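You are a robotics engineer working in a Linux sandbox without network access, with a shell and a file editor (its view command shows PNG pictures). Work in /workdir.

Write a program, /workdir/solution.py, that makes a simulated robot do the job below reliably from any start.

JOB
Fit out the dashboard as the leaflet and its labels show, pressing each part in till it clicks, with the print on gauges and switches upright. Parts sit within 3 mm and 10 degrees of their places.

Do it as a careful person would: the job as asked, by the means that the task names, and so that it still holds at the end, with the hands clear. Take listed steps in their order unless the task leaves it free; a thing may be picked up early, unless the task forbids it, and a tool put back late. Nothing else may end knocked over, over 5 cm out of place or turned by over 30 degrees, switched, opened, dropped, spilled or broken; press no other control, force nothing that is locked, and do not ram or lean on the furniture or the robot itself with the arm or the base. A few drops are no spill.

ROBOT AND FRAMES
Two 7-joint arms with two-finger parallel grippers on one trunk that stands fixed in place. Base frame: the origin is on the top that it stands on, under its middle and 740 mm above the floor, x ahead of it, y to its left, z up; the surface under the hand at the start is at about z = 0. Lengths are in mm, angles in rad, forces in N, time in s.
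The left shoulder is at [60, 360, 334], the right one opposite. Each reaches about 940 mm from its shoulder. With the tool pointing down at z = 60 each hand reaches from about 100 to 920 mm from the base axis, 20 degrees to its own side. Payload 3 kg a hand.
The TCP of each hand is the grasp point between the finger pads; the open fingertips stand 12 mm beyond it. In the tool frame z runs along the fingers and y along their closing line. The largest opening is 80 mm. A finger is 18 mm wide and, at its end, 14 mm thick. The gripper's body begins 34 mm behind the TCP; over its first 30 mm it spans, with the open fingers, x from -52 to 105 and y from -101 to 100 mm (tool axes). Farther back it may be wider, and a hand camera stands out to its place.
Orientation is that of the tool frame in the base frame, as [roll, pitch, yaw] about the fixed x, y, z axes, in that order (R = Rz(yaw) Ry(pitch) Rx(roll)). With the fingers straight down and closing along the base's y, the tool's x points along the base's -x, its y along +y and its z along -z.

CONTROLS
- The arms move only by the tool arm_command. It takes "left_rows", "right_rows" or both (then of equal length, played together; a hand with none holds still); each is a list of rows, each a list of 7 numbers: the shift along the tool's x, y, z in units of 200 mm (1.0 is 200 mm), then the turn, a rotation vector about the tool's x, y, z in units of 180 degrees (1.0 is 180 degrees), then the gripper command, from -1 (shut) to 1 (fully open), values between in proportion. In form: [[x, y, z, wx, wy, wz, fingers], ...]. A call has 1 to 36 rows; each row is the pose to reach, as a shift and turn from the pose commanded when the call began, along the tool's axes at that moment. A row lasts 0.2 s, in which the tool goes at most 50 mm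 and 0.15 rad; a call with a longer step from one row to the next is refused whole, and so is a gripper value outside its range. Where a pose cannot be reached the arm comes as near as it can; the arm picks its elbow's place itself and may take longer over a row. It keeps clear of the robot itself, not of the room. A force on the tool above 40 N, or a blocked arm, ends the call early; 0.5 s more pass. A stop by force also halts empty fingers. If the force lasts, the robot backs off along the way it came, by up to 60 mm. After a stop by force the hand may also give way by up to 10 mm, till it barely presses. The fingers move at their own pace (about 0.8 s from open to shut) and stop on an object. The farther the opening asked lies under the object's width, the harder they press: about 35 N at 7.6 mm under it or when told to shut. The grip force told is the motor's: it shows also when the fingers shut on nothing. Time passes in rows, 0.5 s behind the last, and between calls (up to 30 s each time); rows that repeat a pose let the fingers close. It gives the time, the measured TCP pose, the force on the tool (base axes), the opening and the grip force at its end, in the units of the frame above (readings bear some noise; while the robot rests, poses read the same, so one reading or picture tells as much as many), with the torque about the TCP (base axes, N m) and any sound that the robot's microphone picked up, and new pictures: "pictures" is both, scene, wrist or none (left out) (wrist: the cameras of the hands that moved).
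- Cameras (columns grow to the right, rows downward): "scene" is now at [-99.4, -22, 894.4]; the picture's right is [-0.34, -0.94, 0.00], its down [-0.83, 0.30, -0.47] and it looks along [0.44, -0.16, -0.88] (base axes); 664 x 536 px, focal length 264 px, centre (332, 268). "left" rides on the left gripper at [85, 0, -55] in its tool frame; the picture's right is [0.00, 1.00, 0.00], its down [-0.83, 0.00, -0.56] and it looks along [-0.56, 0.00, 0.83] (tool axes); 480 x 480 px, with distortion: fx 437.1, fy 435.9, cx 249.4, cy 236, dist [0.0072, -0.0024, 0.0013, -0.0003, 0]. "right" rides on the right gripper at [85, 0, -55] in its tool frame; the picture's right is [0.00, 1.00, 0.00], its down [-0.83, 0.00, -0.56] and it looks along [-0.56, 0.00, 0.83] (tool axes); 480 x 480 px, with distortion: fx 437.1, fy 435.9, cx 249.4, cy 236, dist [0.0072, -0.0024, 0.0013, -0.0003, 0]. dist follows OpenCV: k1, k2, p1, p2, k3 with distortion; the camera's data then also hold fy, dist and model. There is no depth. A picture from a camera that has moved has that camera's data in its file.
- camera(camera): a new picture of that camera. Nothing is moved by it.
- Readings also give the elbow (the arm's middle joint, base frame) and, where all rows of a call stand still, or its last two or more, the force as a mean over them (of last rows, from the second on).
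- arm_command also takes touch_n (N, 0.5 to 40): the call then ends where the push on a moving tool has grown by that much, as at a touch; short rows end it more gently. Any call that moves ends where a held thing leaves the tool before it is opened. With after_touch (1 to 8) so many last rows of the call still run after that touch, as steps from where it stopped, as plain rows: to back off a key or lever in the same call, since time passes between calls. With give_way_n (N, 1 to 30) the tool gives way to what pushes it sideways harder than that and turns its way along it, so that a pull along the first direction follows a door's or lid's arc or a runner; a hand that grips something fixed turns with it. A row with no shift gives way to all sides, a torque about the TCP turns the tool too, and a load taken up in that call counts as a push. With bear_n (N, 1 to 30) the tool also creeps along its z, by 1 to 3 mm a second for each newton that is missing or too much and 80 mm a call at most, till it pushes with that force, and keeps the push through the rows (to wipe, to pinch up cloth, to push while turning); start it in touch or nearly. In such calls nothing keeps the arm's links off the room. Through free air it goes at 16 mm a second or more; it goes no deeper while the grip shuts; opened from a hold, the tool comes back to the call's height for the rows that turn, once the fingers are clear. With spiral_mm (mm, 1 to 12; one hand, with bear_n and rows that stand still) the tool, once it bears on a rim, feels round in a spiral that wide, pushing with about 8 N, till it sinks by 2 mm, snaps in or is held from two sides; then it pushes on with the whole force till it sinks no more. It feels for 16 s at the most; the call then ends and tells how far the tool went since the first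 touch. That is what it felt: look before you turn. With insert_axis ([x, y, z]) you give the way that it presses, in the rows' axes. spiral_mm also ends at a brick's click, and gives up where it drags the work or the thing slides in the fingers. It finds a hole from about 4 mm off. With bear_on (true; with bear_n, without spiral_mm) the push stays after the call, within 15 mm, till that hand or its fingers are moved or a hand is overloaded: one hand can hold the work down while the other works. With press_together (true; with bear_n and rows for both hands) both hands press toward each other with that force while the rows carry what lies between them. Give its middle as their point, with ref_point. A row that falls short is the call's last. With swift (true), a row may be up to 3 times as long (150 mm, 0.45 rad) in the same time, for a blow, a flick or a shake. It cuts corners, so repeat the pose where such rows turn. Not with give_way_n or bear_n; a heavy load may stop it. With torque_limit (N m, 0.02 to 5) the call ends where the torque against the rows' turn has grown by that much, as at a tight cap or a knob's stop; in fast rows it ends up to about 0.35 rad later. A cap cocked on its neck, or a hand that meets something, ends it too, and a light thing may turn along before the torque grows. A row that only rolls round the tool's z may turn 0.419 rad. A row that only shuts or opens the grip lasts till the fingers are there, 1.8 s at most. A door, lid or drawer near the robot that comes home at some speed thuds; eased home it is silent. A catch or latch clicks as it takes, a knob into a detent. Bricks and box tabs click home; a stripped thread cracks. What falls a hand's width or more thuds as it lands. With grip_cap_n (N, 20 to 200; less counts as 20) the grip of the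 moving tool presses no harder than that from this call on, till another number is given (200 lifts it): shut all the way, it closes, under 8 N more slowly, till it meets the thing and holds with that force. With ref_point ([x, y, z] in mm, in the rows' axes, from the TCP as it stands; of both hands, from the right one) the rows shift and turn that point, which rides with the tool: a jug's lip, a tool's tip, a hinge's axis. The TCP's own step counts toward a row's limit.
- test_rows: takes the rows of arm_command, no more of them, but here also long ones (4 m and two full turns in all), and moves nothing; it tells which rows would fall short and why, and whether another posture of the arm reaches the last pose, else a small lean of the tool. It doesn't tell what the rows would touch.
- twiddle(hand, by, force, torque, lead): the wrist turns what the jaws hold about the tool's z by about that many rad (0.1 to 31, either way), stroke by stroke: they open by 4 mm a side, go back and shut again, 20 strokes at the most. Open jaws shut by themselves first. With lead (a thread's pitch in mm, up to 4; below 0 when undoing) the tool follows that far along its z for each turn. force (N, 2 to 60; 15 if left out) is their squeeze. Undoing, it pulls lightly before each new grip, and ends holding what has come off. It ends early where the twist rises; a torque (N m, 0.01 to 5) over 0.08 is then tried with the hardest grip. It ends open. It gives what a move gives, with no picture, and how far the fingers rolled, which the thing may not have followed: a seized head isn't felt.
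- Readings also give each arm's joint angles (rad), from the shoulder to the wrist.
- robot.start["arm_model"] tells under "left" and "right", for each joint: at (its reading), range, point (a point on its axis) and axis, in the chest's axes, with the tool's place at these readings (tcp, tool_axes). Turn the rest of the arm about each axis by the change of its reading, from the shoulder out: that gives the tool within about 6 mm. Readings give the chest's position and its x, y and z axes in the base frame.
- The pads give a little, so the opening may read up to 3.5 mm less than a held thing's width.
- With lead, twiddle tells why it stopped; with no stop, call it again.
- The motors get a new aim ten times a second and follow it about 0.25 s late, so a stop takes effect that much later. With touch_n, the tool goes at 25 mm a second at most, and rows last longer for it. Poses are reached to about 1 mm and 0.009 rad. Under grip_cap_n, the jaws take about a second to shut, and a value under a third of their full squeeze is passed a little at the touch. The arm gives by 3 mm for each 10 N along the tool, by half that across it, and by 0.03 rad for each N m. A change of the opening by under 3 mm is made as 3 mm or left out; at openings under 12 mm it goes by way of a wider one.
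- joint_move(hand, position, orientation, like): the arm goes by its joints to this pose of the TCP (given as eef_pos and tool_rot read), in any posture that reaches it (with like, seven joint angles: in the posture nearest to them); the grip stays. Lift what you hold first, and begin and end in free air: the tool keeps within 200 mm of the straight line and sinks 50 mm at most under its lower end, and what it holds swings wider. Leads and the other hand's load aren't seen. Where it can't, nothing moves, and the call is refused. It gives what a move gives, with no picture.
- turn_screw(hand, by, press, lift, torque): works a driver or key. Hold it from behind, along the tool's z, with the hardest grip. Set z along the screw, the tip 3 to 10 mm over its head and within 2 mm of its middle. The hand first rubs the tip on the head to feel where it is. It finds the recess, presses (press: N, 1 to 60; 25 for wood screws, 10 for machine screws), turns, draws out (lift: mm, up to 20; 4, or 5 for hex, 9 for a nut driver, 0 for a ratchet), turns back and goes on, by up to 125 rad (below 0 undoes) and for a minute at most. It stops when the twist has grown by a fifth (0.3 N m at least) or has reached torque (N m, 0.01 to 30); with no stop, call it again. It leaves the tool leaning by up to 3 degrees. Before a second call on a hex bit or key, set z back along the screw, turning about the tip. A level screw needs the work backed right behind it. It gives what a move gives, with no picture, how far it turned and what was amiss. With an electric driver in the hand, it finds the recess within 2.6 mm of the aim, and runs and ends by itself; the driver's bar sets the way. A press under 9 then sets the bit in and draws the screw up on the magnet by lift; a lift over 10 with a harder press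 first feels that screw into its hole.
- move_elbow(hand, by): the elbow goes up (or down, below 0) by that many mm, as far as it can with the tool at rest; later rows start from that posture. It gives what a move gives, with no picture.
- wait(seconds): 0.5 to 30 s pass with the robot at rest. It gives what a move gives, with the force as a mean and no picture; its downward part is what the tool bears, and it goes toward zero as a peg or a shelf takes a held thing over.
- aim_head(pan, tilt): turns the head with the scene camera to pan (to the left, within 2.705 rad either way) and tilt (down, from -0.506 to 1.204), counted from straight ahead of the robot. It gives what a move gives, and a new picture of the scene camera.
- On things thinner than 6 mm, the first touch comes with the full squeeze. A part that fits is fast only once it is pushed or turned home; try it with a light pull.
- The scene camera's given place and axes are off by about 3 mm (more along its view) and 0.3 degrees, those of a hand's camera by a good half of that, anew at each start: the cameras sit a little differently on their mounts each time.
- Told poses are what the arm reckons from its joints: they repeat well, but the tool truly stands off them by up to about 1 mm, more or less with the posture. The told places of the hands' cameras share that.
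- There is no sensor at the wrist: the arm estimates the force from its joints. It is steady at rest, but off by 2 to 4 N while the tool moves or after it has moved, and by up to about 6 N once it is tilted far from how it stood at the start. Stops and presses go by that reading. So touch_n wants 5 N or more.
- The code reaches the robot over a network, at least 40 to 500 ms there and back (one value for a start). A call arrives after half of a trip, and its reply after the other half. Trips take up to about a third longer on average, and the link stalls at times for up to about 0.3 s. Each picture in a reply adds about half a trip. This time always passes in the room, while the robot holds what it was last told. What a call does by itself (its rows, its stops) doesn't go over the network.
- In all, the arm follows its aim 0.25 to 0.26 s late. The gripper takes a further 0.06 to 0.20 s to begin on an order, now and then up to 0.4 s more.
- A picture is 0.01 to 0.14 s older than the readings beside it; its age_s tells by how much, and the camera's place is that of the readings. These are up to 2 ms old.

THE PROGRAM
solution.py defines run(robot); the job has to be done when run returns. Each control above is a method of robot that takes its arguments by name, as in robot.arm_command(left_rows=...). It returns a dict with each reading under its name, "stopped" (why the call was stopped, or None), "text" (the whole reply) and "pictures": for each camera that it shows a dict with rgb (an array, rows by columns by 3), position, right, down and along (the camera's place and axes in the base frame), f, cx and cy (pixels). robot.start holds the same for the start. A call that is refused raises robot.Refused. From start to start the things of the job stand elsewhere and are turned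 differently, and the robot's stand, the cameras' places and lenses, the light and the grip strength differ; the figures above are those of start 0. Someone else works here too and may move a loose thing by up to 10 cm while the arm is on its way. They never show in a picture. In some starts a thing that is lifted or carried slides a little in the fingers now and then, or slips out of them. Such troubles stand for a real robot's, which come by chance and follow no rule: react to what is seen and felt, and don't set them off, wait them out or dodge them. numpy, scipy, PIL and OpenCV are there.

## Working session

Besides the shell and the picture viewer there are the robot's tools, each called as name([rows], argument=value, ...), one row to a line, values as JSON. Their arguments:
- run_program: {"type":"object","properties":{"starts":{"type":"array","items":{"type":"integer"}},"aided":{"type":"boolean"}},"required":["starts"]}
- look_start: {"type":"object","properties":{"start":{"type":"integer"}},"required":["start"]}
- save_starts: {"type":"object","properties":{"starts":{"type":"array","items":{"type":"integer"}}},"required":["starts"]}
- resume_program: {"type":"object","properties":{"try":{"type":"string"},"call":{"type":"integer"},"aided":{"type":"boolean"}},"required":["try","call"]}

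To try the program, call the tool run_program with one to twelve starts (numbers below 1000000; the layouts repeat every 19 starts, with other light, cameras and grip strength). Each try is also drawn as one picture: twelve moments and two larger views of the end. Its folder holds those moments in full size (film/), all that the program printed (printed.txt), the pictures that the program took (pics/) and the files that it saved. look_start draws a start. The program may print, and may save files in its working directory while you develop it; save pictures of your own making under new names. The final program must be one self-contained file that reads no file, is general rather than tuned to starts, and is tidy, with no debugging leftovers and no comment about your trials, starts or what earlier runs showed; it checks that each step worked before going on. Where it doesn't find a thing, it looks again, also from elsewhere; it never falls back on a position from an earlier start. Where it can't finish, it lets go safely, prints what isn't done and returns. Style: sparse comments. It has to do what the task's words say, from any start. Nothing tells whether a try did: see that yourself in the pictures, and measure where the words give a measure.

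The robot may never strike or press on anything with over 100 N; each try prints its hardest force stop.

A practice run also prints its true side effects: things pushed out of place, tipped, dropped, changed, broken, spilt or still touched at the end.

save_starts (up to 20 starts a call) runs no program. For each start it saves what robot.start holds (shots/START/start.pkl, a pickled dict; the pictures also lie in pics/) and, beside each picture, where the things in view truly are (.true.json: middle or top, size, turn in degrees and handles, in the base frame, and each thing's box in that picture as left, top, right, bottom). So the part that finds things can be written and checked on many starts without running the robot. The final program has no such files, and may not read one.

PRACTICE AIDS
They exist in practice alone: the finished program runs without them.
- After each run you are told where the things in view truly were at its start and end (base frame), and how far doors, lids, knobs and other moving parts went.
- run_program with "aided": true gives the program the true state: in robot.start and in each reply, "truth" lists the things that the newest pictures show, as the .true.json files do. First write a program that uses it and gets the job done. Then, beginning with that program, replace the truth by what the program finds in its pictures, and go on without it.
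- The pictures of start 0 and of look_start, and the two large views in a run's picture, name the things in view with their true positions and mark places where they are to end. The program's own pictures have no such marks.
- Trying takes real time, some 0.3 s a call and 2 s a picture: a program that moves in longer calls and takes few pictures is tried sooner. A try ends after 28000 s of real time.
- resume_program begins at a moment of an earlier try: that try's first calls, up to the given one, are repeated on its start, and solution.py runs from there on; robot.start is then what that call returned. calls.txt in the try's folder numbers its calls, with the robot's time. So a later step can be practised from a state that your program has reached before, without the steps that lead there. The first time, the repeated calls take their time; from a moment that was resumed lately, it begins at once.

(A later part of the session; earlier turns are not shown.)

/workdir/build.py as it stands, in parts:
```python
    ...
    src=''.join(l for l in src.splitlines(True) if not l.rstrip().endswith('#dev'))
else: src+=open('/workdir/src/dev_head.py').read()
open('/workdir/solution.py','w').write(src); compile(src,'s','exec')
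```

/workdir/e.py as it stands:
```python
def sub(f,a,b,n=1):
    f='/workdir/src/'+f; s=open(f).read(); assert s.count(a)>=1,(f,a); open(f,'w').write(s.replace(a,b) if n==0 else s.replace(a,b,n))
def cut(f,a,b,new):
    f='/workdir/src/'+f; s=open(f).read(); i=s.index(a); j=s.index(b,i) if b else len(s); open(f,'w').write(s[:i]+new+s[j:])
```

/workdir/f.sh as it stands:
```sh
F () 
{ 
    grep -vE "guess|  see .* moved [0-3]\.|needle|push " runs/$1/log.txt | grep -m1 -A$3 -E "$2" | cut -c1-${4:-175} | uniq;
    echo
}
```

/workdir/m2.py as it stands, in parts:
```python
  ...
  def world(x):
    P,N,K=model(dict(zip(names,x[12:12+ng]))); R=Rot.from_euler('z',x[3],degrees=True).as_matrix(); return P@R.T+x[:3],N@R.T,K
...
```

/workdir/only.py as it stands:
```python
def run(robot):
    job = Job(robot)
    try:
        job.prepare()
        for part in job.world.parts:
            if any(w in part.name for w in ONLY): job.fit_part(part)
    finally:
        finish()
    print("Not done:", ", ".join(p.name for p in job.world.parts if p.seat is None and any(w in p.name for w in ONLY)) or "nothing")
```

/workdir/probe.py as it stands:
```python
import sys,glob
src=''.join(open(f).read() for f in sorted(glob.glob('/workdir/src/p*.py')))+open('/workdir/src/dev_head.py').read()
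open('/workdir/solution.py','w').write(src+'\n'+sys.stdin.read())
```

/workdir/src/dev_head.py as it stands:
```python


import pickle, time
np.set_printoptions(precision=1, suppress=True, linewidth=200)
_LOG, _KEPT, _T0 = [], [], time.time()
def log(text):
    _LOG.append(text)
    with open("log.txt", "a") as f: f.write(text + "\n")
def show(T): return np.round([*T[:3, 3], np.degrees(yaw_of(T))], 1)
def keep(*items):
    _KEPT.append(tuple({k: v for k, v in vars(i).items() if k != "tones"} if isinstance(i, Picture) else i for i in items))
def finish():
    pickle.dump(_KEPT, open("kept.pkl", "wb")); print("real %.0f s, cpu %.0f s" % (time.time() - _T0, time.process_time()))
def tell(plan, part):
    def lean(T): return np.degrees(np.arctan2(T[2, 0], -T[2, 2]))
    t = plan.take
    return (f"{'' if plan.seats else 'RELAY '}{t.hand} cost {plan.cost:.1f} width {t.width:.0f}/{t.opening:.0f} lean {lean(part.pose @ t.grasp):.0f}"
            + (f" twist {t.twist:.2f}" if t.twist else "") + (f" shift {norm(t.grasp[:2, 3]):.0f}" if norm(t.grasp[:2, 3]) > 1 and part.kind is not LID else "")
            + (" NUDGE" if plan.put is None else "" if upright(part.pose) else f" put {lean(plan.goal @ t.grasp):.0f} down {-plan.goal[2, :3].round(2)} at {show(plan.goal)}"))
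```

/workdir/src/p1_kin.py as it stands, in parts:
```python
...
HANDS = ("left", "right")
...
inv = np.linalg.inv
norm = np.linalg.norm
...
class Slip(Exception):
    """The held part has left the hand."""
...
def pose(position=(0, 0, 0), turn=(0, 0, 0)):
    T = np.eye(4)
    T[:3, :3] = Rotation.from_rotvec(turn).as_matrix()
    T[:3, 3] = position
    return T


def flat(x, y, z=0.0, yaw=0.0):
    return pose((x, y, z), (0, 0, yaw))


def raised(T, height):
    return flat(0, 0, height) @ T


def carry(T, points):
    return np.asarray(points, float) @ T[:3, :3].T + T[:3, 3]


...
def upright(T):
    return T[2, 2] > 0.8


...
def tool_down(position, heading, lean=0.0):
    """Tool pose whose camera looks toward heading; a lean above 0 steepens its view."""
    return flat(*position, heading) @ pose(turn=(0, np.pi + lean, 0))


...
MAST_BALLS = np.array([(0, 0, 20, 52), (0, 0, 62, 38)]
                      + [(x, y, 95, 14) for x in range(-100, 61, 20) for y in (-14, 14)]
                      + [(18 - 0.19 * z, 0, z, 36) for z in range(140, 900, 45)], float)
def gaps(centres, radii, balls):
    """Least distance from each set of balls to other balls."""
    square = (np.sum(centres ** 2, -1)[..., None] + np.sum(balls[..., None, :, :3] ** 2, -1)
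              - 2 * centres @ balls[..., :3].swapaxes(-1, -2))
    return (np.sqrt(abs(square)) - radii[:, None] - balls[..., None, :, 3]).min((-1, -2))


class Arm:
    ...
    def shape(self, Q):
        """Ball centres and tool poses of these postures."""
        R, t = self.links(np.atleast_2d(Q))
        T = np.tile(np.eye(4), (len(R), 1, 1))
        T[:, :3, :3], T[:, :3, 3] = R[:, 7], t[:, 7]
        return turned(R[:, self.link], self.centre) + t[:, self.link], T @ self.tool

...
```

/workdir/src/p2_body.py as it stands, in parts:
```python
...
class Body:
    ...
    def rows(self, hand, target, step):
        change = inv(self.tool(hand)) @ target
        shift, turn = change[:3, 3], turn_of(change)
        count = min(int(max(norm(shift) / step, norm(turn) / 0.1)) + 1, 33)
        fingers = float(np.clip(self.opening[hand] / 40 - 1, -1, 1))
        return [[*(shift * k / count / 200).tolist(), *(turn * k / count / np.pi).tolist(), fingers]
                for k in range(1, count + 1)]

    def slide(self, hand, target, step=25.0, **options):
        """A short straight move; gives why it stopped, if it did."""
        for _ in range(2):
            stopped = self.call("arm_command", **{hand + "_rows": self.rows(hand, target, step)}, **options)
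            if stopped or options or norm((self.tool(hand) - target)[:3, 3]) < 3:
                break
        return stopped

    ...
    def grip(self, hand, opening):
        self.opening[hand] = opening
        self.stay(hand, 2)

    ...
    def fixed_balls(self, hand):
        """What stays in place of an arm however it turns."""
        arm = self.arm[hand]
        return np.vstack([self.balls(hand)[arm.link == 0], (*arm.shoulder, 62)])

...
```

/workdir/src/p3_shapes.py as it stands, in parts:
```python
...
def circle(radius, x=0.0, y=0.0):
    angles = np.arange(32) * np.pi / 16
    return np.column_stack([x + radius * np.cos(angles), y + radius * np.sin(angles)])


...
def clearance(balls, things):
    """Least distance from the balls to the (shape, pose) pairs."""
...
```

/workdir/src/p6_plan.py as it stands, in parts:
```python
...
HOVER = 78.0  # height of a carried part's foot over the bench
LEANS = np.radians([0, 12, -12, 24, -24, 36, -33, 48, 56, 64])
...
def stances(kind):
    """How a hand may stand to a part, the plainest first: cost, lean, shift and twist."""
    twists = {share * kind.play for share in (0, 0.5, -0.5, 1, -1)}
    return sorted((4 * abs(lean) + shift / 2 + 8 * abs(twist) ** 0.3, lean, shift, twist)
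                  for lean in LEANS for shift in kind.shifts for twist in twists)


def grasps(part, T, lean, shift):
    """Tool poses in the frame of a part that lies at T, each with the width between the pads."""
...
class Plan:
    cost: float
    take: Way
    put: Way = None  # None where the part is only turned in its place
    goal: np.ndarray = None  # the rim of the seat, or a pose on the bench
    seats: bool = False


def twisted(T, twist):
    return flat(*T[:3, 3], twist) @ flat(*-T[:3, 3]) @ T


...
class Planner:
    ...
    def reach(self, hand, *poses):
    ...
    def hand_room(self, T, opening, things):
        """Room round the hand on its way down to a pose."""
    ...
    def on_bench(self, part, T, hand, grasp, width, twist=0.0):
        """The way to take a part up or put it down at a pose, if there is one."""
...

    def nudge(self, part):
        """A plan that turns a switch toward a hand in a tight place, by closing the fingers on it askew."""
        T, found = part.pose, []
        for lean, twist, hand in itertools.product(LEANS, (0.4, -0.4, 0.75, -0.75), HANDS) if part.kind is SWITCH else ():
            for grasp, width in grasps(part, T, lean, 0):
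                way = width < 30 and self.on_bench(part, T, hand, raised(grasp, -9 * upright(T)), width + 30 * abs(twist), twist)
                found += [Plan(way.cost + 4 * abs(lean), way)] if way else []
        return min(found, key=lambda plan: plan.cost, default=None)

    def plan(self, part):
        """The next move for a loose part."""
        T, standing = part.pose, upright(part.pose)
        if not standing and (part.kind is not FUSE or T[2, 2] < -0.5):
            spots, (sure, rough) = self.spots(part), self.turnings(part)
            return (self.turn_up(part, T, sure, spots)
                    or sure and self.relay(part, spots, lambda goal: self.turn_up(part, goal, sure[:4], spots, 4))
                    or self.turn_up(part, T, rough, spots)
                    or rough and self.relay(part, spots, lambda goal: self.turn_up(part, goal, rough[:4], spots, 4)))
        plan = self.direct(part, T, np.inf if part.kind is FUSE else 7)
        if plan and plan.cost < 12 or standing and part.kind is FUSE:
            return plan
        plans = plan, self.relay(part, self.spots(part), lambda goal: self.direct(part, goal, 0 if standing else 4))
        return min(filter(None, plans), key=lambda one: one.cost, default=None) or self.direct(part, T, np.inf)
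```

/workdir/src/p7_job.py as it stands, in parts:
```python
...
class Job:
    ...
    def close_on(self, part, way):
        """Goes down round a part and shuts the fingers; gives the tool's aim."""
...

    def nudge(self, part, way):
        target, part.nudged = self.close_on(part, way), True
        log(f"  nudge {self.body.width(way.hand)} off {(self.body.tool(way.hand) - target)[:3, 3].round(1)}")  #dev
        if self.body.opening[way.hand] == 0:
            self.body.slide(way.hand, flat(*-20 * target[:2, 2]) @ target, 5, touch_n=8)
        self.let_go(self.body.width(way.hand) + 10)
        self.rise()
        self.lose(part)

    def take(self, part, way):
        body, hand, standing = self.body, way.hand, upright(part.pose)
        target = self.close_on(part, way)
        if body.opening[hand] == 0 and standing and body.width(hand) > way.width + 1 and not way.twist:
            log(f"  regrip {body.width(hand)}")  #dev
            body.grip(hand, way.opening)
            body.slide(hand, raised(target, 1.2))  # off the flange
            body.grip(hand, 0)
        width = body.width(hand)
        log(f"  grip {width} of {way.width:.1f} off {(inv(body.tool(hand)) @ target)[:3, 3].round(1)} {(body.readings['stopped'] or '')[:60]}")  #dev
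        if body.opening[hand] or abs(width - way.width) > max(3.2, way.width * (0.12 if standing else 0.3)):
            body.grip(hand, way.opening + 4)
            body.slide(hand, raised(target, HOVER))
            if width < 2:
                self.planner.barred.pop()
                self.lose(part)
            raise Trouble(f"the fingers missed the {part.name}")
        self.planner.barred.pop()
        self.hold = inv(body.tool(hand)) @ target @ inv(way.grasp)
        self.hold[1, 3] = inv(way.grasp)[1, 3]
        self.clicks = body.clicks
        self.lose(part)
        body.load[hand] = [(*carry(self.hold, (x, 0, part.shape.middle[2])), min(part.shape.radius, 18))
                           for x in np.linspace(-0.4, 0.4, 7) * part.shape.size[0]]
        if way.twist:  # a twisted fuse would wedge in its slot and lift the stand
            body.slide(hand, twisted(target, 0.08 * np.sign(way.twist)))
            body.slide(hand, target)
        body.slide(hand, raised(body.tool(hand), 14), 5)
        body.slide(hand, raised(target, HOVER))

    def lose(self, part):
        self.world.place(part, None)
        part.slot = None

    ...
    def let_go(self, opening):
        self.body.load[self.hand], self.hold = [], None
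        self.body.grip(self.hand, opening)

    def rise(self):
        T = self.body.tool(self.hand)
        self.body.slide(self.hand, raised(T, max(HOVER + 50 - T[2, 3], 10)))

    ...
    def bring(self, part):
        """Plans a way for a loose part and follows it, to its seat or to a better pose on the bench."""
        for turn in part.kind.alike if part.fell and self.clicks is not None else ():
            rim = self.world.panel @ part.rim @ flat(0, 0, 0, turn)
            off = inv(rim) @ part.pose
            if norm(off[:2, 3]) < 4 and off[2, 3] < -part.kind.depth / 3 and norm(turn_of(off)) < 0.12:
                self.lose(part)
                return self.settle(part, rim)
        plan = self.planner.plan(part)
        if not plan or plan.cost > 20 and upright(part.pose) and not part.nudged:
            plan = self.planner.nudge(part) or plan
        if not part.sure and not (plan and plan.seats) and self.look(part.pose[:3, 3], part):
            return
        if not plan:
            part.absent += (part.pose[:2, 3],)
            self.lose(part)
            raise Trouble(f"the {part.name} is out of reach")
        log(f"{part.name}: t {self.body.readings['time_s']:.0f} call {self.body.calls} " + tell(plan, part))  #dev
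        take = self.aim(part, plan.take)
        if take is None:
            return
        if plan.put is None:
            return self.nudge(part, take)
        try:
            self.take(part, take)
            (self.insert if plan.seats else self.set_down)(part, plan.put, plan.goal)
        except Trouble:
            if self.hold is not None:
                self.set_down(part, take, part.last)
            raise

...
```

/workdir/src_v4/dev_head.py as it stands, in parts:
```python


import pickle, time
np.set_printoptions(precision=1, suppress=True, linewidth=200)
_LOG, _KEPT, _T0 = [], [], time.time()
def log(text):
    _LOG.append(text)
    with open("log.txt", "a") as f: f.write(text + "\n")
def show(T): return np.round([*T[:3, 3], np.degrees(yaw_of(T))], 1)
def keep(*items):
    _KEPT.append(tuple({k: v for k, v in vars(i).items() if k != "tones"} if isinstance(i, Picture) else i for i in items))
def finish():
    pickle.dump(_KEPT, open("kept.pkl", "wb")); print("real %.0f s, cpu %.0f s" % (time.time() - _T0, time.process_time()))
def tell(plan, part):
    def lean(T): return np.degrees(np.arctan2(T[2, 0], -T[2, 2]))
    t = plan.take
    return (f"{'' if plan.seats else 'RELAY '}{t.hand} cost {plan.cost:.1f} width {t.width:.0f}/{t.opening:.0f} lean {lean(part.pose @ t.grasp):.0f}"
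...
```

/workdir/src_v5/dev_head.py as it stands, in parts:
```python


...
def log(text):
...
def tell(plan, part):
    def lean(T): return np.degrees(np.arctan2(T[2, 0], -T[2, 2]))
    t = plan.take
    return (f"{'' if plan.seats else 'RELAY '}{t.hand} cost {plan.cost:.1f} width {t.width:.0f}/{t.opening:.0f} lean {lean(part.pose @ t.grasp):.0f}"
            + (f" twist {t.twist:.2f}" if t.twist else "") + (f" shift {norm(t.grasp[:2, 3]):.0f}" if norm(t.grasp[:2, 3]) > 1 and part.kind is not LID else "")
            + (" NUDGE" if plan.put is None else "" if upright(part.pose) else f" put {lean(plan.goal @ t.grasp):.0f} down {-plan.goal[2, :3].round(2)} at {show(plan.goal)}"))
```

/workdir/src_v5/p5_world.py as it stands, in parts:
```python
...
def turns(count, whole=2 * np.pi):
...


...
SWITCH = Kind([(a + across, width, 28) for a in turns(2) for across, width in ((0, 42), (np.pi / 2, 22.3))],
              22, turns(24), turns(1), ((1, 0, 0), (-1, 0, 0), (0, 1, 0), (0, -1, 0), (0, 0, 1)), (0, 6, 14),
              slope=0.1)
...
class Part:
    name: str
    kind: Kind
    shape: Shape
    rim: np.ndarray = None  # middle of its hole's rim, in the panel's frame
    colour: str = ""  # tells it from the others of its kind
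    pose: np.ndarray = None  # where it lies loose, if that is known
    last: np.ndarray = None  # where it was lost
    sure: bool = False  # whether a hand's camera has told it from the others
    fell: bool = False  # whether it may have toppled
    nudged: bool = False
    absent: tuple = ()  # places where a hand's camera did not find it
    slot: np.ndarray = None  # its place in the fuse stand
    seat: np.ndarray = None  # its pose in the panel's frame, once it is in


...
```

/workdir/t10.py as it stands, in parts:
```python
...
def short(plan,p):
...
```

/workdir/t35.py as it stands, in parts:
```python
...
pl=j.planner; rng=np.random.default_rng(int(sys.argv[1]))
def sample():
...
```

```bash
cd /workdir && python - <<'EOF'
from e import *
sub('p6_plan.py','''    put: Way = None  # None where the part is only turned in its place
    goal: np.ndarray = None  # the rim of the seat, or a pose on the bench
''','''    put: Way  # None where the part is only shoved
    goal: np.ndarray  # the rim of the seat, a pose on the bench, or the shove
''')
cut('p6_plan.py','    def nudge(self, part):','    def plan(self, part):','''    def nudge(self, part):
        """A plan that turns a switch toward a hand in a tight place, by closing the fingers on it askew."""
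        T, found = part.pose, []
        for lean, twist, hand in itertools.product(LEANS, (0.4, -0.4, 0.75, -0.75), HANDS) if part.kind is SWITCH else ():
            for grasp, width in grasps(part, T, lean, 0):
                way = width < 30 and self.on_bench(part, T, hand, raised(grasp, -9 * upright(T)), width + 30 * abs(twist), twist)
                if way:
                    found.append(Plan(way.cost + 4 * abs(lean), way, None, flat(*-20 * twisted(T @ grasp, twist)[:2, 2])))
        return min(found, key=lambda plan: plan.cost, default=None)

    def drag(self, part):
        """A plan that draws a part out of a tight place, with the shut fingertips bearing on it."""
        T, things = part.pose, self.world.things(part)
        middle, top = carry(T, part.shape.middle), carry(T, part.shape.corners)[:, 2].max()
        robot = np.vstack([self.body.fixed_balls(hand)[0] for hand in HANDS] + [MAST_BALLS[0]])

        def space(shift):
            ball = np.array([[*carry(shift, middle), 0]])
            return np.minimum([gaps(ball[:, :3], ball[:, 3], robot) / 2, clearance(ball, things)], 70)

        here, takes = space(np.eye(4)), []
        shifts = [flat(*way) for way in circle(60)[::2]
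                  if all((space(flat(*way * share)) > np.minimum(here - 2, part.shape.radius)).all() for share in (0.3, 0.6, 1))]
        for off, lean, heading, hand in itertools.product((0, 0.4, 0.7), LEANS, turns(16), HANDS):
            tool = tool_down((0, 0, 0), heading, lean)
            point = flat(*middle[:2], top + 4, heading) @ (off * np.sort(part.shape.size)[1] / 2, 0, 0, 1)
            tool[:3, 3] = point[:3] - carry(tool, (-7 * np.sign(lean), 0, 12))
            way = self.hand_room(tool, 0, things) > 1 and self.on_bench(part, T, hand, inv(T) @ tool, 0)
            takes += [(way.cost + 2 * abs(lean) + 8 * off, way, tool)] if way else []
        plans = (Plan(cost - (space(shift) - here).sum() / 4, way, None, shift) for cost, way, _ in takes for shift in shifts)
        for plan in sorted(plans, key=lambda plan: plan.cost):
            tool = T @ plan.take.grasp
            if (self.hand_room(plan.goal @ tool, 0, things) > 1
                    and self.reach(plan.take.hand, raised(tool, HOVER), tool, plan.goal @ tool)):
                return plan
        return None

''')
cut('p7_job.py','    def nudge(self, part, way):','    def take(self','''    def shove(self, part, way, shift):
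        """Moves a part along the bench, between the fingertips or under them."""
        body, hand = self.body, way.hand
        target, part.shoved = self.close_on(part, way), True
        log(f"  shove {self.body.width(way.hand)} off {(self.body.tool(way.hand) - target)[:3, 3].round(1)} by {shift[:2, 3].round()}")  #dev
        if body.opening[hand] == 0:
            how = {"touch_n": 8} if way.width else {"bear_n": 9, "insert_axis": (-target[2, :3]).tolist()}
            body.slide(hand, shift @ target, 5, **how)
            log(f"  shoved {(self.body.tool(way.hand) - shift @ target)[:3, 3].round(1)} {body.readings['stopped']}")  #dev
        if way.width:
            self.let_go(body.width(hand) + 10)
        self.rise()
        self.lose(part)
        part.last = shift @ part.last

''')
sub('p7_job.py','not part.nudged:\n            plan = self.planner.nudge(part) or plan','not part.shoved:\n            plan = self.planner.nudge(part) or plan or self.planner.drag(part)')
sub('p7_job.py','return self.nudge(part, take)','return self.shove(part, take, plan.goal)')
sub('p5_world.py','nudged: bool','shoved: bool')
sub('dev_head.py','" NUDGE" if','(" NUDGE" if t.width else " DRAG") if')
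EOF
python build.py; cat > t36.py <<'EOF'
from t35 import *
for n in range(int(sys.argv[2])):
    r,a,down,T=sample(); p.pose=T; t=time.time(); out=''
    for k in range(4):
        take=next((s for s in stances(p.kind) if pl.takes(p,p.pose,s)),None)
        if take or pl.nudge(p): out+=' ok'; break
        d=pl.drag(p)
        if not d: out+=' NONE'; break
        out+=short(d,p)+str(d.goal[:2,3].round()); p.pose=d.goal@p.pose
    if out!=' ok': print('r %.0f a %.0f'%(r,np.degrees(a)),down,out,'%.0fs'%(time.time()-t),flush=True)
EOF
(timeout 500 python t36.py 1 30 > o1.txt & timeout 500 python t36.py 2 30 > o2.txt; wait); cat o1.txt o2.txt | sort -k2 -n | cut -c1-150
```

```text
r 104 a 66 (0, 1, 0)  Rr64s35:0[23. 55.] ok 2s
r 106 a 5 (-1, 0, 0)  Rr64s28:4[ 42. -42.] ok 2s
r 106 a 57 (0, 1, 0)  Rr64s35:0[23. 55.] ok 3s
r 111 a -19 (0, 0, 1)  Rr64s7:-2[ 55. -23.] ok 3s
r 111 a -26 (1, 0, 0)  Rr64s29:1[ 55. -23.] ok 2s
r 111 a -32 (0, 0, 1)  Rr64s11:-2[ 55. -23.] ok 3s
r 115 a -4 (0, -1, 0)  Rl64s37:-3[60.  0.] ok 3s
r 115 a 28 (0, -1, 0)  Rl56s41:-3[42. 42.] ok 5s
r 115 a 35 (-1, 0, 0)  Rl56s29:1[23. 55.] Rl0s29:-5[55. 23.] ok 8s
r 116 a 105 (0, 1, 0)  Rr64s39:-2[23. 55.] ok 3s
r 117 a -8 (0, 1, 0)  Rr64s38:-4[60.  0.] ok 4s
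r 118 a 22 (0, 1, 0)  Rr64s41:-3[42. 42.] ok 4s
r 120 a 3 (1, 0, 0)  Rl56s30:-2[ 55. -23.] Rl36s31:-3[ 55. -23.] ok 7s
r 123 a 64 (0, 0, 1)  Rl-33s3:-4[23. 55.] ok 4s
r 126 a 8 (0, 1, 0)  Rl56s40:-3[ 55. -23.] ok 4s
r 128 a 35 (1, 0, 0)  Rl-33s31:-4[42. 42.] ok 3s
r 130 a 98 (0, 1, 0)  Rl-33s41:-4[ 0. 60.] ok 4s
r 131 a 26 (1, 0, 0)  Rl-33s31:-4[42. 42.] Rl0s29:-2[23. 55.] ok 8s
r 137 a 41 (1, 0, 0)  Rl-33s31:-5[42. 42.] ok 3s
r 142 a -19 (1, 0, 0)  Rl48s31:-3[60.  0.] ok 4s
r 145 a 11 (-1, 0, 0)  Rl-24s31:-2[ 55. -23.] Rl-12s30:-2[ 23. -55.] Rl24s31:2[ 23. -55.] ok 18s
r 151 a 102 (1, 0, 0)  Rl-24s31:-2[-42.  42.] ok 3s
r 154 a 13 (1, 0, 0)  Rl-12s30:-2[ 42. -42.] ok 3s
r 164 a 81 (-1, 0, 0)  Rl0s29:-4[42. 42.] ok 5s
r 183 a 37 (1, 0, 0)  Rl0s29:-3[42. 42.] ok 6s
```

```bash
cd /workdir && cat > drop2.py <<'EOF'
def _drop(self, part, where):
    if where or part.name in _DONE: return
    _DONE.append(part.name); b = self.body; rnd = np.random.default_rng(len(_DONE) + int(b.readings["time_s"] * 10))
    T = b.tool(self.hand); to = np.append((60, -360) - T[:2, 3], 0); r = norm(to)
    for s in (140, 120, 100, 80, 60, 40, 20, 0):
        A = flat(*(to / r * s)) @ T @ pose(turn=(rnd.normal(0, .06), rnd.normal(0, .15), 0))
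        if r - s > 120 and "fall short" not in b.robot.test_rows(**{self.hand + "_rows": b.rows(self.hand, A, 10)})["text"]:
            b.slide(self.hand, A); break
    log(f"DROP {part.name}")
    b.load[self.hand] = []
    b.grip(self.hand, b.width(self.hand) + 8)
    raise Slip()
_DONE = []; Job.drops = {}
EOF
(cat drop.py drop2.py only.py; echo 'ONLY=("ANCHOR","HORN","PUMP")') | python probe.py
```

```text
(no output)
```

run_program(starts=[90,91,92,86], aided=true)

```text
start 90: the program ran to its end; ended at 2428 s after 1168 calls; force stops 4, the hardest at 59 N; side effects: none; picture: runs/041_start90/film.png
truly, at the start (base frame, mm): fuel gauge middle [203.0, 88.0, 20.0], turned -14.0 degrees; volt gauge middle [434.0, -16.0, 20.0], turned -37.0 degrees; trim gauge middle [368.0, 51.0, 20.0], turned -16.0 degrees; rocker switch middle [341.0, -107.0, 18.0], turned -43.0 degrees; blade fuse middle [633.0, -589.0, 19.0], turned -34.0 degrees; rocker switch middle [239.0, -201.0, 18.0], turned -74.0 degrees; blade fuse middle [723.0, -649.0, 19.0], turned -34.0 degrees; rocker switch middle [260.0, -45.0, 18.0], turned -65.0 degrees; blade fuse middle [573.0, -548.0, 19.0], turned -34.0 degrees; rocker switch middle [199.0, -281.0, 18.0], turned -15.0 degrees; blade fuse middle [693.0, -629.0, 19.0], turned -34.0 degrees; rocker switch middle [215.0, -125.0, 18.0], turned -31.0 degrees; blade fuse middle [603.0, -568.0, 19.0], turned -34.0 degrees; rocker switch middle [74.0, -179.0, 18.0], turned -7.0 degrees; blade fuse middle [663.0, -609.0, 19.0], turned -34.0 degrees; fuse cover middle [689.0, -505.0, 13.0], turned -45.0 degrees
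truly, at the end (base frame, mm): fuel gauge middle [203.0, 88.0, 20.0], turned -14.0 degrees; volt gauge middle [434.0, -16.0, 20.0], turned -37.0 degrees; trim gauge middle [368.0, 51.0, 20.0], turned -16.0 degrees; rocker switch middle [62.0, -17.0, 22.0], turned 171.0 degrees; rocker switch middle [260.0, -45.0, 18.0], turned -65.0 degrees; rocker switch middle [61.0, -244.0, 22.0], turned -12.0 degrees; power outlet middle [677.0, -347.0, 22.0], turned -26.0 degrees; outlet cap middle [715.0, -435.0, 9.0], turned -7.0 degrees; stop button middle [829.0, -523.0, 22.0], turned -16.0 degrees; panel leaflet middle [749.0, -165.0, 133.0], turned -49.0 degrees
real 2426 s, cpu 995 s
Not done: ANCHOR switch, PUMP switch

start 91: the program ran to its end; ended at 630 s after 273 calls; force stops 0; side effects: none; picture: runs/041_start91/film.png
truly, at the start (base frame, mm): fuel gauge middle [158.0, 44.0, 20.0], turned -55.0 degrees; volt gauge middle [339.0, -52.0, 20.0], turned -56.0 degrees; trim gauge middle [305.0, 63.0, 20.0], turned -48.0 degrees; rocker switch middle [302.0, -161.0, 18.0], turned -43.0 degrees; blade fuse middle [575.0, -575.0, 19.0], turned -72.0 degrees; rocker switch middle [193.0, -291.0, 18.0], turned -22.0 degrees; blade fuse middle [609.0, -678.0, 19.0], turned -72.0 degrees; rocker switch middle [247.0, -79.0, 18.0], turned -33.0 degrees; blade fuse middle [552.0, -507.0, 19.0], turned -72.0 degrees; rocker switch middle [197.0, -204.0, 18.0], turned -65.0 degrees; blade fuse middle [597.0, -644.0, 19.0], turned -72.0 degrees; rocker switch middle [228.0, -10.0, 18.0], turned -81.0 degrees; blade fuse middle [564.0, -541.0, 19.0], turned -72.0 degrees; rocker switch middle [111.0, -223.0, 18.0], turned -56.0 degrees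; blade fuse middle [586.0, -609.0, 19.0], turned -72.0 degrees; fuse cover middle [661.0, -498.0, 13.0], turned -51.0 degrees
truly, at the end (base frame, mm): fuel gauge middle [158.0, 44.0, 20.0], turned -55.0 degrees; volt gauge middle [339.0, -52.0, 20.0], turned -56.0 degrees; trim gauge middle [305.0, 63.0, 20.0], turned -48.0 degrees; rocker switch middle [302.0, -161.0, 18.0], turned -43.0 degrees; blade fuse middle [575.0, -575.0, 19.0], turned -72.0 degrees; rocker switch middle [386.0, -249.0, 42.0], turned -45.0 degrees; rocker switch middle [247.0, -79.0, 18.0], turned -33.0 degrees; blade fuse middle [552.0, -507.0, 19.0], turned -72.0 degrees; rocker switch middle [441.0, -304.0, 42.0], turned -45.0 degrees; rocker switch middle [228.0, -10.0, 18.0], turned -81.0 degrees; blade fuse middle [564.0, -541.0, 19.0], turned -72.0 degrees; rocker switch middle [496.0, -359.0, 42.0], turned -45.0 degrees; fuse cover middle [661.0, -498.0, 13.0], turned -51.0 degrees; outlet cap middle [721.0, -442.0, 9.0], turned -61.0 degrees; stop button middle [801.0, -484.0, 22.0], turned -14.0 degrees; fuse stand middle [581.0, -592.0, 8.0], turned -72.0 degrees
real 814 s, cpu 229 s
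Not done: nothing

start 92: the program ran to its end; ended at 1002 s after 445 calls; force stops 0; side effects: none; picture: runs/041_start92/film.png
truly, at the start (base frame, mm): fuel gauge middle [120.0, 24.0, 20.0], turned -81.0 degrees; volt gauge middle [327.0, -69.0, 20.0], turned -35.0 degrees; trim gauge middle [283.0, 16.0, 20.0], turned -46.0 degrees; rocker switch middle [280.0, -135.0, 18.0], turned -63.0 degrees; blade fuse middle [630.0, -546.0, 19.0], turned -45.0 degrees; rocker switch middle [224.0, -284.0, 18.0], turned -73.0 degrees; blade fuse middle [706.0, -623.0, 19.0], turned -45.0 degrees; rocker switch middle [227.0, -199.0, 18.0], turned -45.0 degrees; blade fuse middle [580.0, -495.0, 19.0], turned -45.0 degrees; rocker switch middle [102.0, -221.0, 18.0], turned -81.0 degrees; blade fuse middle [681.0, -597.0, 19.0], turned -45.0 degrees; rocker switch middle [183.0, -113.0, 18.0], turned -51.0 degrees; blade fuse middle [605.0, -520.0, 19.0], turned -45.0 degrees; rocker switch middle [69.0, -147.0, 18.0], turned -13.0 degrees; blade fuse middle [656.0, -572.0, 19.0], turned -45.0 degrees; fuse cover middle [702.0, -522.0, 13.0], turned -39.0 degrees
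truly, at the end (base frame, mm): fuel gauge middle [120.0, 24.0, 20.0], turned -81.0 degrees; volt gauge middle [327.0, -69.0, 20.0], turned -35.0 degrees; trim gauge middle [283.0, 16.0, 20.0], turned -46.0 degrees; rocker switch middle [280.0, -135.0, 18.0], turned -63.0 degrees; blade fuse middle [630.0, -546.0, 19.0], turned -45.0 degrees; rocker switch middle [386.0, -249.0, 42.0], turned -45.0 degrees; blade fuse middle [706.0, -623.0, 19.0], turned -45.0 degrees; rocker switch middle [227.0, -199.0, 18.0], turned -45.0 degrees; blade fuse middle [580.0, -495.0, 19.0], turned -45.0 degrees; blade fuse middle [681.0, -597.0, 19.0], turned -45.0 degrees; rocker switch middle [183.0, -113.0, 18.0], turned -51.0 degrees; blade fuse middle [605.0, -520.0, 19.0], turned -45.0 degrees; rocker switch middle [496.0, -359.0, 42.0], turned -45.0 degrees; blade fuse middle [656.0, -572.0, 19.0], turned -45.0 degrees; fuse cover middle [702.0, -522.0, 13.0], turned -39.0 degrees; power outlet middle [714.0, -395.0, 22.0], turned -56.0 degrees
real 1160 s, cpu 367 s
Not done: nothing

start 86: the program ran to its end; ended at 616 s after 253 calls; force stops 0; side effects: none; picture: runs/041_start86/film.png
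truly, at the start (base frame, mm): fuel gauge middle [109.0, 1.0, 20.0], turned -31.0 degrees; volt gauge middle [369.0, -44.0, 20.0], turned -39.0 degrees; trim gauge middle [260.0, 21.0, 20.0], turned -74.0 degrees; rocker switch middle [312.0, -148.0, 18.0], turned -63.0 degrees; blade fuse middle [569.0, -580.0, 19.0], turned -66.0 degrees; rocker switch middle [217.0, -242.0, 18.0], turned -15.0 degrees; blade fuse middle [613.0, -678.0, 19.0], turned -66.0 degrees; rocker switch middle [278.0, -79.0, 18.0], turned -30.0 degrees; blade fuse middle [539.0, -514.0, 19.0], turned -66.0 degrees; rocker switch middle [113.0, -175.0, 18.0], turned -25.0 degrees; blade fuse middle [598.0, -646.0, 19.0], turned -66.0 degrees; rocker switch middle [179.0, -41.0, 18.0], turned -41.0 degrees; blade fuse middle [554.0, -547.0, 19.0], turned -66.0 degrees; rocker switch middle [79.0, -124.0, 18.0], turned -59.0 degrees; blade fuse middle [584.0, -613.0, 19.0], turned -66.0 degrees; fuse cover middle [693.0, -564.0, 13.0], turned -38.0 degrees
truly, at the end (base frame, mm): fuel gauge middle [109.0, 1.0, 20.0], turned -31.0 degrees; volt gauge middle [369.0, -44.0, 20.0], turned -39.0 degrees; trim gauge middle [260.0, 21.0, 20.0], turned -74.0 degrees; rocker switch middle [312.0, -148.0, 18.0], turned -63.0 degrees; blade fuse middle [569.0, -580.0, 19.0], turned -66.0 degrees; rocker switch middle [386.0, -249.0, 42.0], turned -45.0 degrees; blade fuse middle [613.0, -678.0, 19.0], turned -66.0 degrees; rocker switch middle [278.0, -79.0, 18.0], turned -30.0 degrees; blade fuse middle [539.0, -514.0, 19.0], turned -66.0 degrees; blade fuse middle [598.0, -646.0, 19.0], turned -66.0 degrees; rocker switch middle [179.0, -41.0, 18.0], turned -41.0 degrees; blade fuse middle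 [554.0, -547.0, 19.0], turned -66.0 degrees; rocker switch middle [496.0, -359.0, 42.0], turned -46.0 degrees; blade fuse middle [584.0, -613.0, 19.0], turned -66.0 degrees; fuse cover middle [693.0, -564.0, 13.0], turned -38.0 degrees; power outlet middle [664.0, -427.0, 22.0], turned -16.0 degrees
real 769 s, cpu 189 s
Not done: nothing
```

```bash
cd /workdir && G(){ grep -E "^[A-Z]+ switch|DROP|SLIP|TROUBLE|shove|fallen|LOST|GIVE|grip " runs/$1/log.txt | sed -E 's/ call [0-9]+//; s/ cpu [0-9]+//; s/ switch//; s/, \[[^]]*\]\]/]/' | cut -c1-${2:-125} | uniq; }; G 041_start90 | head -120
```

```text
ANCHOR: t 14 left cost 1.3 width 42/58 lean -0
  grip 41.1 of 42.0 off [ 0.5 -0.3 -0. ] 
DROP ANCHOR
SLIP ANCHOR at [ 204.3 -221.8   77.4  -74.1]
  fallen ANCHOR True middle [ 89. -68.  22.] true [[83.0, -63.0, 16.0]]
ANCHOR: t 118 RELAY left cost 16.3 width 24/40 lean -24 put -24 down [-0.1  0.9 -0.3] at [ 278.6 -102.8   16.9   32.9]
  fallen ANCHOR True middle [ 83. -63.  15.] true [[83.0, -63.0, 16.0]]
ANCHOR: t 142 RELAY left cost 19.3 width 24/40 lean -24 shift 7 put 56 down [-0.  -1.   0.1] at [ 127.1 -102.9   23.7  -89.8]
  fallen ANCHOR True middle [ 83. -63.  15.] true [[83.0, -63.0, 16.0]]
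  grip 24.1 of 24.4 off [-0.2 -0.2  0. ] 
SLIP ANCHOR at [ 94.5 -87.4 102.1 142.2]
  fallen ANCHOR True middle [ 49. -25.  17.] true [[62.0, -17.0, 22.0]]
ANCHOR: t 178 RELAY left cost -3.9 width 0/16 lean 64 shift 3 DRAG
  fallen ANCHOR True middle [ 64. -18.  15.] true [[62.0, -17.0, 22.0]]
ANCHOR: t 198 RELAY left cost -4.1 width 0/16 lean 56 shift 4 DRAG
  fallen ANCHOR True middle [60. 12. 12.] true [[62.0, -17.0, 22.0]]
ANCHOR: t 217 RELAY right cost -3.5 width 0/11 lean 56 shift 30 DRAG
  fallen ANCHOR True middle [71. -8. 16.] true [[62.0, -17.0, 22.0]]
ANCHOR: t 244 RELAY left cost -3.9 width 0/7 lean 48 shift 7 DRAG
  fallen ANCHOR True middle [69.  1. 16.] true [[62.0, -17.0, 22.0]]
ANCHOR: t 273 RELAY left cost -3.9 width 0/16 lean 56 shift 3 DRAG
  fallen ANCHOR True middle [63.  7. 16.] true [[62.0, -17.0, 22.0]]
TROUBLE the left arm does not reach the ANCHOR (call 146)
ANCHOR: t 292 RELAY right cost -3.7 width 0/16 lean 56 shift 10 DRAG
  fallen ANCHOR True middle [60. -4. 12.] true [[62.0, -17.0, 22.0]]
ANCHOR: t 317 RELAY right cost -3.4 width 0/7 lean 56 shift 30 DRAG
  fallen ANCHOR True middle [68.  4. 16.] true [[62.0, -17.0, 22.0]]
ANCHOR: t 336 RELAY left cost -3.8 width 0/7 lean 56 shift 5 DRAG
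  fallen ANCHOR True middle [63.  6. 16.] true [[62.0, -17.0, 22.0]]
TROUBLE the left arm does not reach the ANCHOR (call 164)
ANCHOR: t 357 RELAY right cost -3.6 width 0/7 lean 56 shift 9 DRAG
  fallen ANCHOR True middle [60. -6. 12.] true [[62.0, -17.0, 22.0]]
ANCHOR: t 379 RELAY left cost -3.5 width 0/11 lean 56 shift 30 DRAG
  fallen ANCHOR True middle [71.  5. 16.] true [[62.0, -17.0, 22.0]]
ANCHOR: t 398 RELAY right cost -3.9 width 0/7 lean 48 shift 7 DRAG
  fallen ANCHOR True middle [69.  5. 16.] true [[62.0, -17.0, 22.0]]
TROUBLE the right arm does not reach the ANCHOR (call 184)
ANCHOR: t 422 RELAY right cost -3.8 width 0/7 lean 56 shift 8 DRAG
  fallen ANCHOR True middle [62.  8. 16.] true [[62.0, -17.0, 22.0]]
TROUBLE the right arm does not reach the ANCHOR (call 189)
ANCHOR: t 440 RELAY right cost -3.6 width 0/16 lean 56 shift 9 DRAG
  fallen ANCHOR True middle [69. -5. 16.] true [[62.0, -17.0, 22.0]]
ANCHOR: t 461 RELAY left cost -3.8 width 0/7 lean 48 shift 7 DRAG
  fallen ANCHOR True middle [70. -5. 16.] true [[62.0, -17.0, 22.0]]
TROUBLE the left arm does not reach the ANCHOR (call 204)
ANCHOR: t 492 RELAY left cost -3.8 width 0/7 lean 56 shift 9 DRAG
  fallen ANCHOR True middle [61. -3. 16.] true [[62.0, -17.0, 22.0]]
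TROUBLE the left arm does not reach the ANCHOR (call 209)
ANCHOR: t 510 RELAY right cost -3.5 width 0/7 lean 56 shift 5 DRAG
  fallen ANCHOR True middle [60. -3. 12.] true [[62.0, -17.0, 22.0]]
ANCHOR: t 538 RELAY right cost -3.4 width 0/7 lean 56 shift 30 DRAG
  fallen ANCHOR True middle [61. -2. 12.] true [[62.0, -17.0, 22.0]]
TROUBLE the right arm does not reach the ANCHOR (call 224)
ANCHOR: t 556 RELAY left cost -3.5 width 0/16 lean 56 shift 30 DRAG
  fallen ANCHOR True middle [61. -2. 12.] true [[62.0, -17.0, 22.0]]
TROUBLE the left arm does not reach the ANCHOR (call 231)
ANCHOR: t 578 RELAY left cost -3.4 width 0/7 lean 56 shift 30 DRAG
  fallen ANCHOR True middle [69.  0. 16.] true [[62.0, -17.0, 22.0]]
ANCHOR: t 591 RELAY left cost -3.9 width 0/16 lean 56 shift 3 DRAG
  fallen ANCHOR True middle [64.  1. 16.] true [[62.0, -17.0, 22.0]]
ANCHOR: t 607 RELAY left cost -3.7 width 0/16 lean 64 shift 4 DRAG
  fallen ANCHOR True middle [62.  1. 16.] true [[62.0, -17.0, 22.0]]
TROUBLE the left arm does not reach the ANCHOR (call 247)
ANCHOR: t 629 RELAY left cost -3.6 width 0/16 lean 64 shift 5 DRAG
  fallen ANCHOR True middle [60.  1. 16.] true [[62.0, -17.0, 22.0]]
TROUBLE the left arm does not reach the ANCHOR (call 252)
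ANCHOR: t 647 RELAY left cost -3.4 width 0/7 lean 56 shift 5 DRAG
  fallen ANCHOR True middle [61.  1. 12.] true [[62.0, -17.0, 22.0]]
ANCHOR: t 664 RELAY left cost -3.5 width 0/7 lean 56 shift 30 DRAG
  fallen ANCHOR True middle [61.  1. 12.] true [[62.0, -17.0, 22.0]]
TROUBLE the left arm does not reach the ANCHOR (call 262)
ANCHOR: t 682 RELAY right cost -3.4 width 0/7 lean 56 shift 30 DRAG
  fallen ANCHOR True middle [60.  1. 12.] true [[62.0, -17.0, 22.0]]
  shove 8.1 off [-0.3 -0.3 19.4] by [60.  0.]
  fallen ANCHOR True middle [ 46. -27.  16.] true [[62.0, -17.0, 22.0]]
ANCHOR: t 711 RELAY left cost -3.9 width 0/16 lean 64 shift 4 DRAG
  fallen ANCHOR True middle [ 48. -24.  16.] true [[62.0, -17.0, 22.0]]
TROUBLE the left arm does not reach the ANCHOR (call 283)
ANCHOR: t 740 RELAY left cost -4.0 width 0/16 lean 64 shift 3 DRAG
  fallen ANCHOR True middle [ 70. -24.  12.] true [[62.0, -17.0, 22.0]]
ANCHOR: t 755 RELAY left cost -4.1 width 0/11 lean 48 shift 30 DRAG
  fallen ANCHOR True middle [68.  5. 16.] true [[62.0, -17.0, 22.0]]
ANCHOR: t 773 RELAY left cost -3.8 width 0/7 lean 56 shift 4 DRAG
  fallen ANCHOR True middle [55. -1. 12.] true [[62.0, -17.0, 22.0]]
ANCHOR: t 792 RELAY left cost -3.2 width 0/7 lean 56 shift 30 DRAG
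  fallen ANCHOR False middle [69.  3. 34.] true [[62.0, -17.0, 22.0]]
  LOST ANCHOR at [73.2 -1.1  9.8  1.1]
  fallen ANCHOR False middle [73. -1. 10.] true [[62.0, -17.0, 22.0]]
  fallen ANCHOR True middle [ 56. -21.  12.] true [[62.0, -17.0, 22.0]]
ANCHOR: t 826 RELAY left cost -3.6 width 0/16 lean 56 shift 30 DRAG
  fallen ANCHOR True middle [73.  7. 16.] true [[62.0, -17.0, 22.0]]
ANCHOR: t 856 RELAY right cost -3.9 width 0/16 lean 48 shift 8 DRAG
  fallen ANCHOR True middle [65.  7. 16.] true [[62.0, -17.0, 22.0]]
ANCHOR: t 883 RELAY right cost -3.7 width 0/16 lean 56 shift 9 DRAG
  fallen ANCHOR True middle [59. -9. 12.] true [[62.0, -17.0, 22.0]]
ANCHOR: t 908 RELAY left cost -3.5 width 0/11 lean 56 shift 30 DRAG
  fallen ANCHOR True middle [72.  4. 16.] true [[62.0, -17.0, 22.0]]
ANCHOR: t 936 RELAY right cost -3.8 width 0/7 lean 56 shift 9 DRAG
  fallen ANCHOR True middle [ 61. -12.  16.] true [[62.0, -17.0, 22.0]]
ANCHOR: t 963 RELAY left cost -3.9 width 0/16 lean 56 shift 4 DRAG
  fallen ANCHOR True middle [69.  7. 16.] true [[62.0, -17.0, 22.0]]
ANCHOR: t 989 RELAY right cost -3.8 width 0/7 lean 56 shift 9 DRAG
  fallen ANCHOR True middle [55. -6. 12.] true [[62.0, -17.0, 22.0]]
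ANCHOR: t 1014 RELAY left cost -3.4 width 0/7 lean 56 shift 28 DRAG
  fallen ANCHOR True middle [65.  2. 12.] true [[62.0, -17.0, 22.0]]
ANCHOR: t 1037 RELAY left cost -3.6 width 0/16 lean 56 shift 30 DRAG
  fallen ANCHOR True middle [58.  4. 12.] true [[62.0, -17.0, 22.0]]
ANCHOR: t 1054 RELAY right cost -3.3 width 0/11 lean 56 shift 30 DRAG
  fallen ANCHOR True middle [72. -6. 16.] true [[62.0, -17.0, 22.0]]
ANCHOR: t 1086 RELAY left cost -3.9 width 0/7 lean 56 shift 9 DRAG
  fallen ANCHOR True middle [60. -5. 16.] true [[62.0, -17.0, 22.0]]
ANCHOR: t 1116 RELAY left cost -3.4 width 0/16 lean 56 shift 9 DRAG
  fallen ANCHOR True middle [71.  2. 16.] true [[62.0, -17.0, 22.0]]
GIVE UP ANCHOR
HORN: t 1139 left cost 4.1 width 22/38 lean -24
  grip 21.5 of 22.3 off [-0.5 -0.5  0.1] 
DROP HORN
SLIP HORN at [ 177.5 -274.6   80.   -17.1]
  fallen HORN True middle [ 126. -154.   11.] true [[127.0, -154.0, 12.0]]
HORN: t 1170 RELAY right cost 11.3 width 47/63 lean -12 shift 5 put 56 down [-0.3  0.  -1. ] at [ 193.9 -239.5    1.6   90.1]
```

```bash
cd /workdir && cat >> f.sh <<'EOF'
G(){ grep -E "^[A-Za-z0-9 ]+: t |DROP|SLIP|TROUBLE|shove|fallen|LOST|GIVE|grip " runs/$1/log.txt | sed -E 's/ call [0-9]+//; s/ cpu [0-9]+//; s/ switch//; s/, \[[^]]*\]\]/]/; s/RELAY //; s/ cost//; s/ middle//; s/ at \[.*//; s/  fallen [A-Z]* /  f /; s/\.,? +/ /g; s/\.0//g' | cut -c1-${2:-100} | uniq; }
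EOF
. ./f.sh; G 041_start90 | sed -n '/^PUMP/,$p' | head -50; for s in 91 92 86; do echo == $s; G 041_start$s | grep -A3 -E "DRAG|NUDGE" | head -40; done
```

```text
PUMP: t 1290 right 8.3 width 22/38 lean 36
  grip 21.5 of 22.3 off [ 0.1 -0.7  0.2] 
DROP PUMP
SLIP PUMP
  f True [  61 -245 21.] true [[61, -244, 22]]
PUMP: t 1329 right -3.2 width 0/7 lean 64 shift 41 DRAG
TROUBLE the right arm does not get there (call 507)
PUMP: t 1378 right -2.4 width 0/7 lean 56 shift 42 DRAG
TROUBLE the right arm does not get there (call 525)
PUMP: t 1398 right -2.3 width 0/7 lean 64 shift 41 DRAG
TROUBLE the right arm does not get there (call 543)
PUMP: t 1418 right -1.9 width 0/7 lean 56 shift 42 DRAG
  f True [  60 -245 21.] true [[61, -244, 22]]
PUMP: t 1425 left -1.6 width 0/16 lean -33 shift 42 DRAG
  f True [  63 -236 16.] true [[61, -244, 22]]
PUMP: t 1463 left -3.9 width 0/7 lean -33 shift 2 DRAG
  f True [  60 -246 21.] true [[61, -244, 22]]
PUMP: t 1496 right -1.9 width 0/7 lean 56 shift 42 DRAG
  f True [  60 -245 22.] true [[61, -244, 22]]
PUMP: t 1516 left -1.7 width 0/16 lean -33 shift 42 DRAG
TROUBLE the left arm does not get there (call 615)
PUMP: t 1557 left -1.7 width 0/7 lean 64 shift 41 DRAG
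TROUBLE the left arm does not get there (call 645)
PUMP: t 1594 left -0.8 width 0/7 lean 56 shift 42 DRAG
TROUBLE the left arm does not get there (call 681)
PUMP: t 1631 right -0.5 width 0/7 lean 64 shift 43 DRAG
  f True [  60 -245 22.] true [[61, -244, 22]]
  shove 0 off [-0.2 -0.1 -0.1] by [ 0 60.]
  shoved [ -0.3  -0.4 -24.7] None
  f True [  61 -244 21.] true [[61, -244, 22]]
PUMP: t 1665 right -1.7 width 0/7 lean 56 shift 41 DRAG
  f True [  60 -245 22.] true [[61, -244, 22]]
PUMP: t 1689 right -1.8 width 0/7 lean 56 shift 42 DRAG
  f True [  60 -245 22.] true [[61, -244, 22]]
PUMP: t 1700 left -0.5 width 0/7 lean 64 shift 41 DRAG
TROUBLE the left arm does not get there (call 728)
PUMP: t 1729 left -0.4 width 0/7 lean 56 shift 42 DRAG
TROUBLE the left arm does not get there (call 748)
PUMP: t 1751 right -0.1 width 0/7 lean 56 shift 44 DRAG
  f True [  61 -245 21.] true [[61, -244, 22]]
PUMP: t 1766 right -1.9 width 0/7 lean 56 shift 42 DRAG
  f True [  60 -245 22.] true [[61, -244, 22]]
  shove 0 off [-0.2  0.2  0.5] by [23 55.]
  shoved [  1 -0.1 -21.1] None
  f True [  61 -244 21.] true [[61, -244, 22]]
PUMP: t 1798 left -1.3 width 0/7 lean -33 shift 42 DRAG
TROUBLE the left arm does not get there (call 794)
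PUMP: t 1836 right -0.1 width 0/7 lean 56 shift 44 DRAG
  f True [  60 -244 20.] true [[61, -244, 22]]
PUMP: t 1846 right -0.2 width 0/7 lean 56 shift 43 DRAG
== 91
ANCHOR: t 64 left 5.5 width 34/41 lean -33 twist -0.40 NUDGE
  f True [ 176 -303 16.] true [[177, -304, 18]]
  shove 24.1 off [ 0.4  0.5 -0 ] by [7 8.]
  shoved [-0.1 -0.7  0.1] None
== 92
ANCHOR: t 47 left -2.7 width 0/7 lean -24 shift 31 DRAG
  f True [ 195 -328 10.] true [[194, -328, 12]]
ANCHOR: t 66 left -2.5 width 0/16 lean -24 shift 32 DRAG
  f True [ 194 -328 10.] true [[194, -328, 12]]
  shove 0 off [-0 -0.1  0.1] by [ 55 -23.]
  shoved [ 0.7 -1.4 -1.6] None
--
ANCHOR: t 90 left -2.1 width 0/7 lean -12 shift 31 DRAG
  f True [ 247 -347 10.] true [[247, -346, 12]]
  shove 0 off [-0.1 -0.5 -0.2] by [ 42 -42.]
  shoved [ 0.5 -0.9 -1.5] None
--
HORN: t 260 left -3.2 width 0/16 lean -24 shift 5 DRAG
  f True [  23 -236 14.] true [[22, -235, 16]]
HORN: t 280 left 0.2 width 0/7 lean -33 shift 2 DRAG
  f True [  23 -236 14.] true [[22, -235, 16]]
TROUBLE the left arm does not reach the HORN (call 125)
HORN: t 292 right 0.6 width 0/16 lean 56 shift 13 DRAG
  f True [  22 -235 14.] true [[22, -235, 16]]
TROUBLE the right arm does not reach the HORN (call 139)
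HORN: t 322 left -2.9 width 0/16 lean -24 shift 6 DRAG
  f True [  23 -236 13.] true [[22, -235, 16]]
HORN: t 340 right 1 width 0/16 lean 64 shift 15 DRAG
  f True [  22 -235 13.] true [[22, -235, 16]]
TROUBLE the right arm does not reach the HORN (call 158)
HORN: t 362 left -2.5 width 0/16 lean -24 shift 5 DRAG
  f True [  23 -236 13.] true [[22, -235, 16]]
HORN: t 382 left 1.5 width 0/16 lean -33 shift 2 DRAG
  f True [  23 -236 13.] true [[22, -235, 16]]
  shove 0 off [ 0 -0.4 -0.4] by [-60 0.]
  shoved [ 0.7  0.7 -0.2] None
--
HORN: t 414 right -3.8 width 0/7 lean 48 shift 3 DRAG
  f True [ -36 -235 15.] true [[-37, -235, 16]]
TROUBLE the right arm does not reach the HORN (call 183)
HORN: t 436 right 35 width 47/63 lean 48 shift 6 put 48 down [-0 -0.1  1 ]
--
PUMP: t 769 right -2 width 0/7 lean 56 shift 30 DRAG
  f True [  45 -241 12.] true [[45, -240, 12]]
  shove 0 off [ 0.3  0.5 -0 ] by [ 0 60.]
== 86
ANCHOR: t 50 left -3.9 width 0/16 lean -0 shift 29 DRAG
  f True [ 247 -331 10.] true [[247, -331, 12]]
  shove 0 off [-0.3 -0.1  0.7] by [ 23 -55.]
  shoved [ 1.2 -0.8 -0.4] None
--
ANCHOR: t 92 left 0.8 width 0/7 lean 24 shift 31 DRAG
  f True [ 265 -382 10.] true [[264, -382, 12]]
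  shove 0 off [ 0.8 -0.2 -0.2] by [ -0 -60.]
  shoved [ 1.6 -0.7 -1.8] None
--
HORN: t 288 right -1.6 width 0/16 lean 48 shift 31 DRAG
  f True [  67 -217 11.] true [[66, -217, 12]]
  shove 0 off [0.5 0.7 0.4] by [-42 42.]
  shoved [-0.1  0.3 -6.3] None
--
HORN: t 342 left -4.1 width 0/7 lean -24 shift 31 DRAG
  f True [  66 -217 10.] true [[66, -217, 12]]
  shove 0 off [-0.9  0 -0.1] by [23 55.]
  shoved [ -6.4 -17.9  -1.2] stopped in row 11 (left hand): the arm was blocked (hand on something o
--
HORN: t 374 left -2.6 width 0/16 lean -0 shift 30 DRAG
  f True [  85 -181 10.] true [[85, -181, 12]]
  shove 0 off [-0.4  0.1  0.2] by [55 23.]
  shoved [-0.1 -2.1 -2 ] None
```

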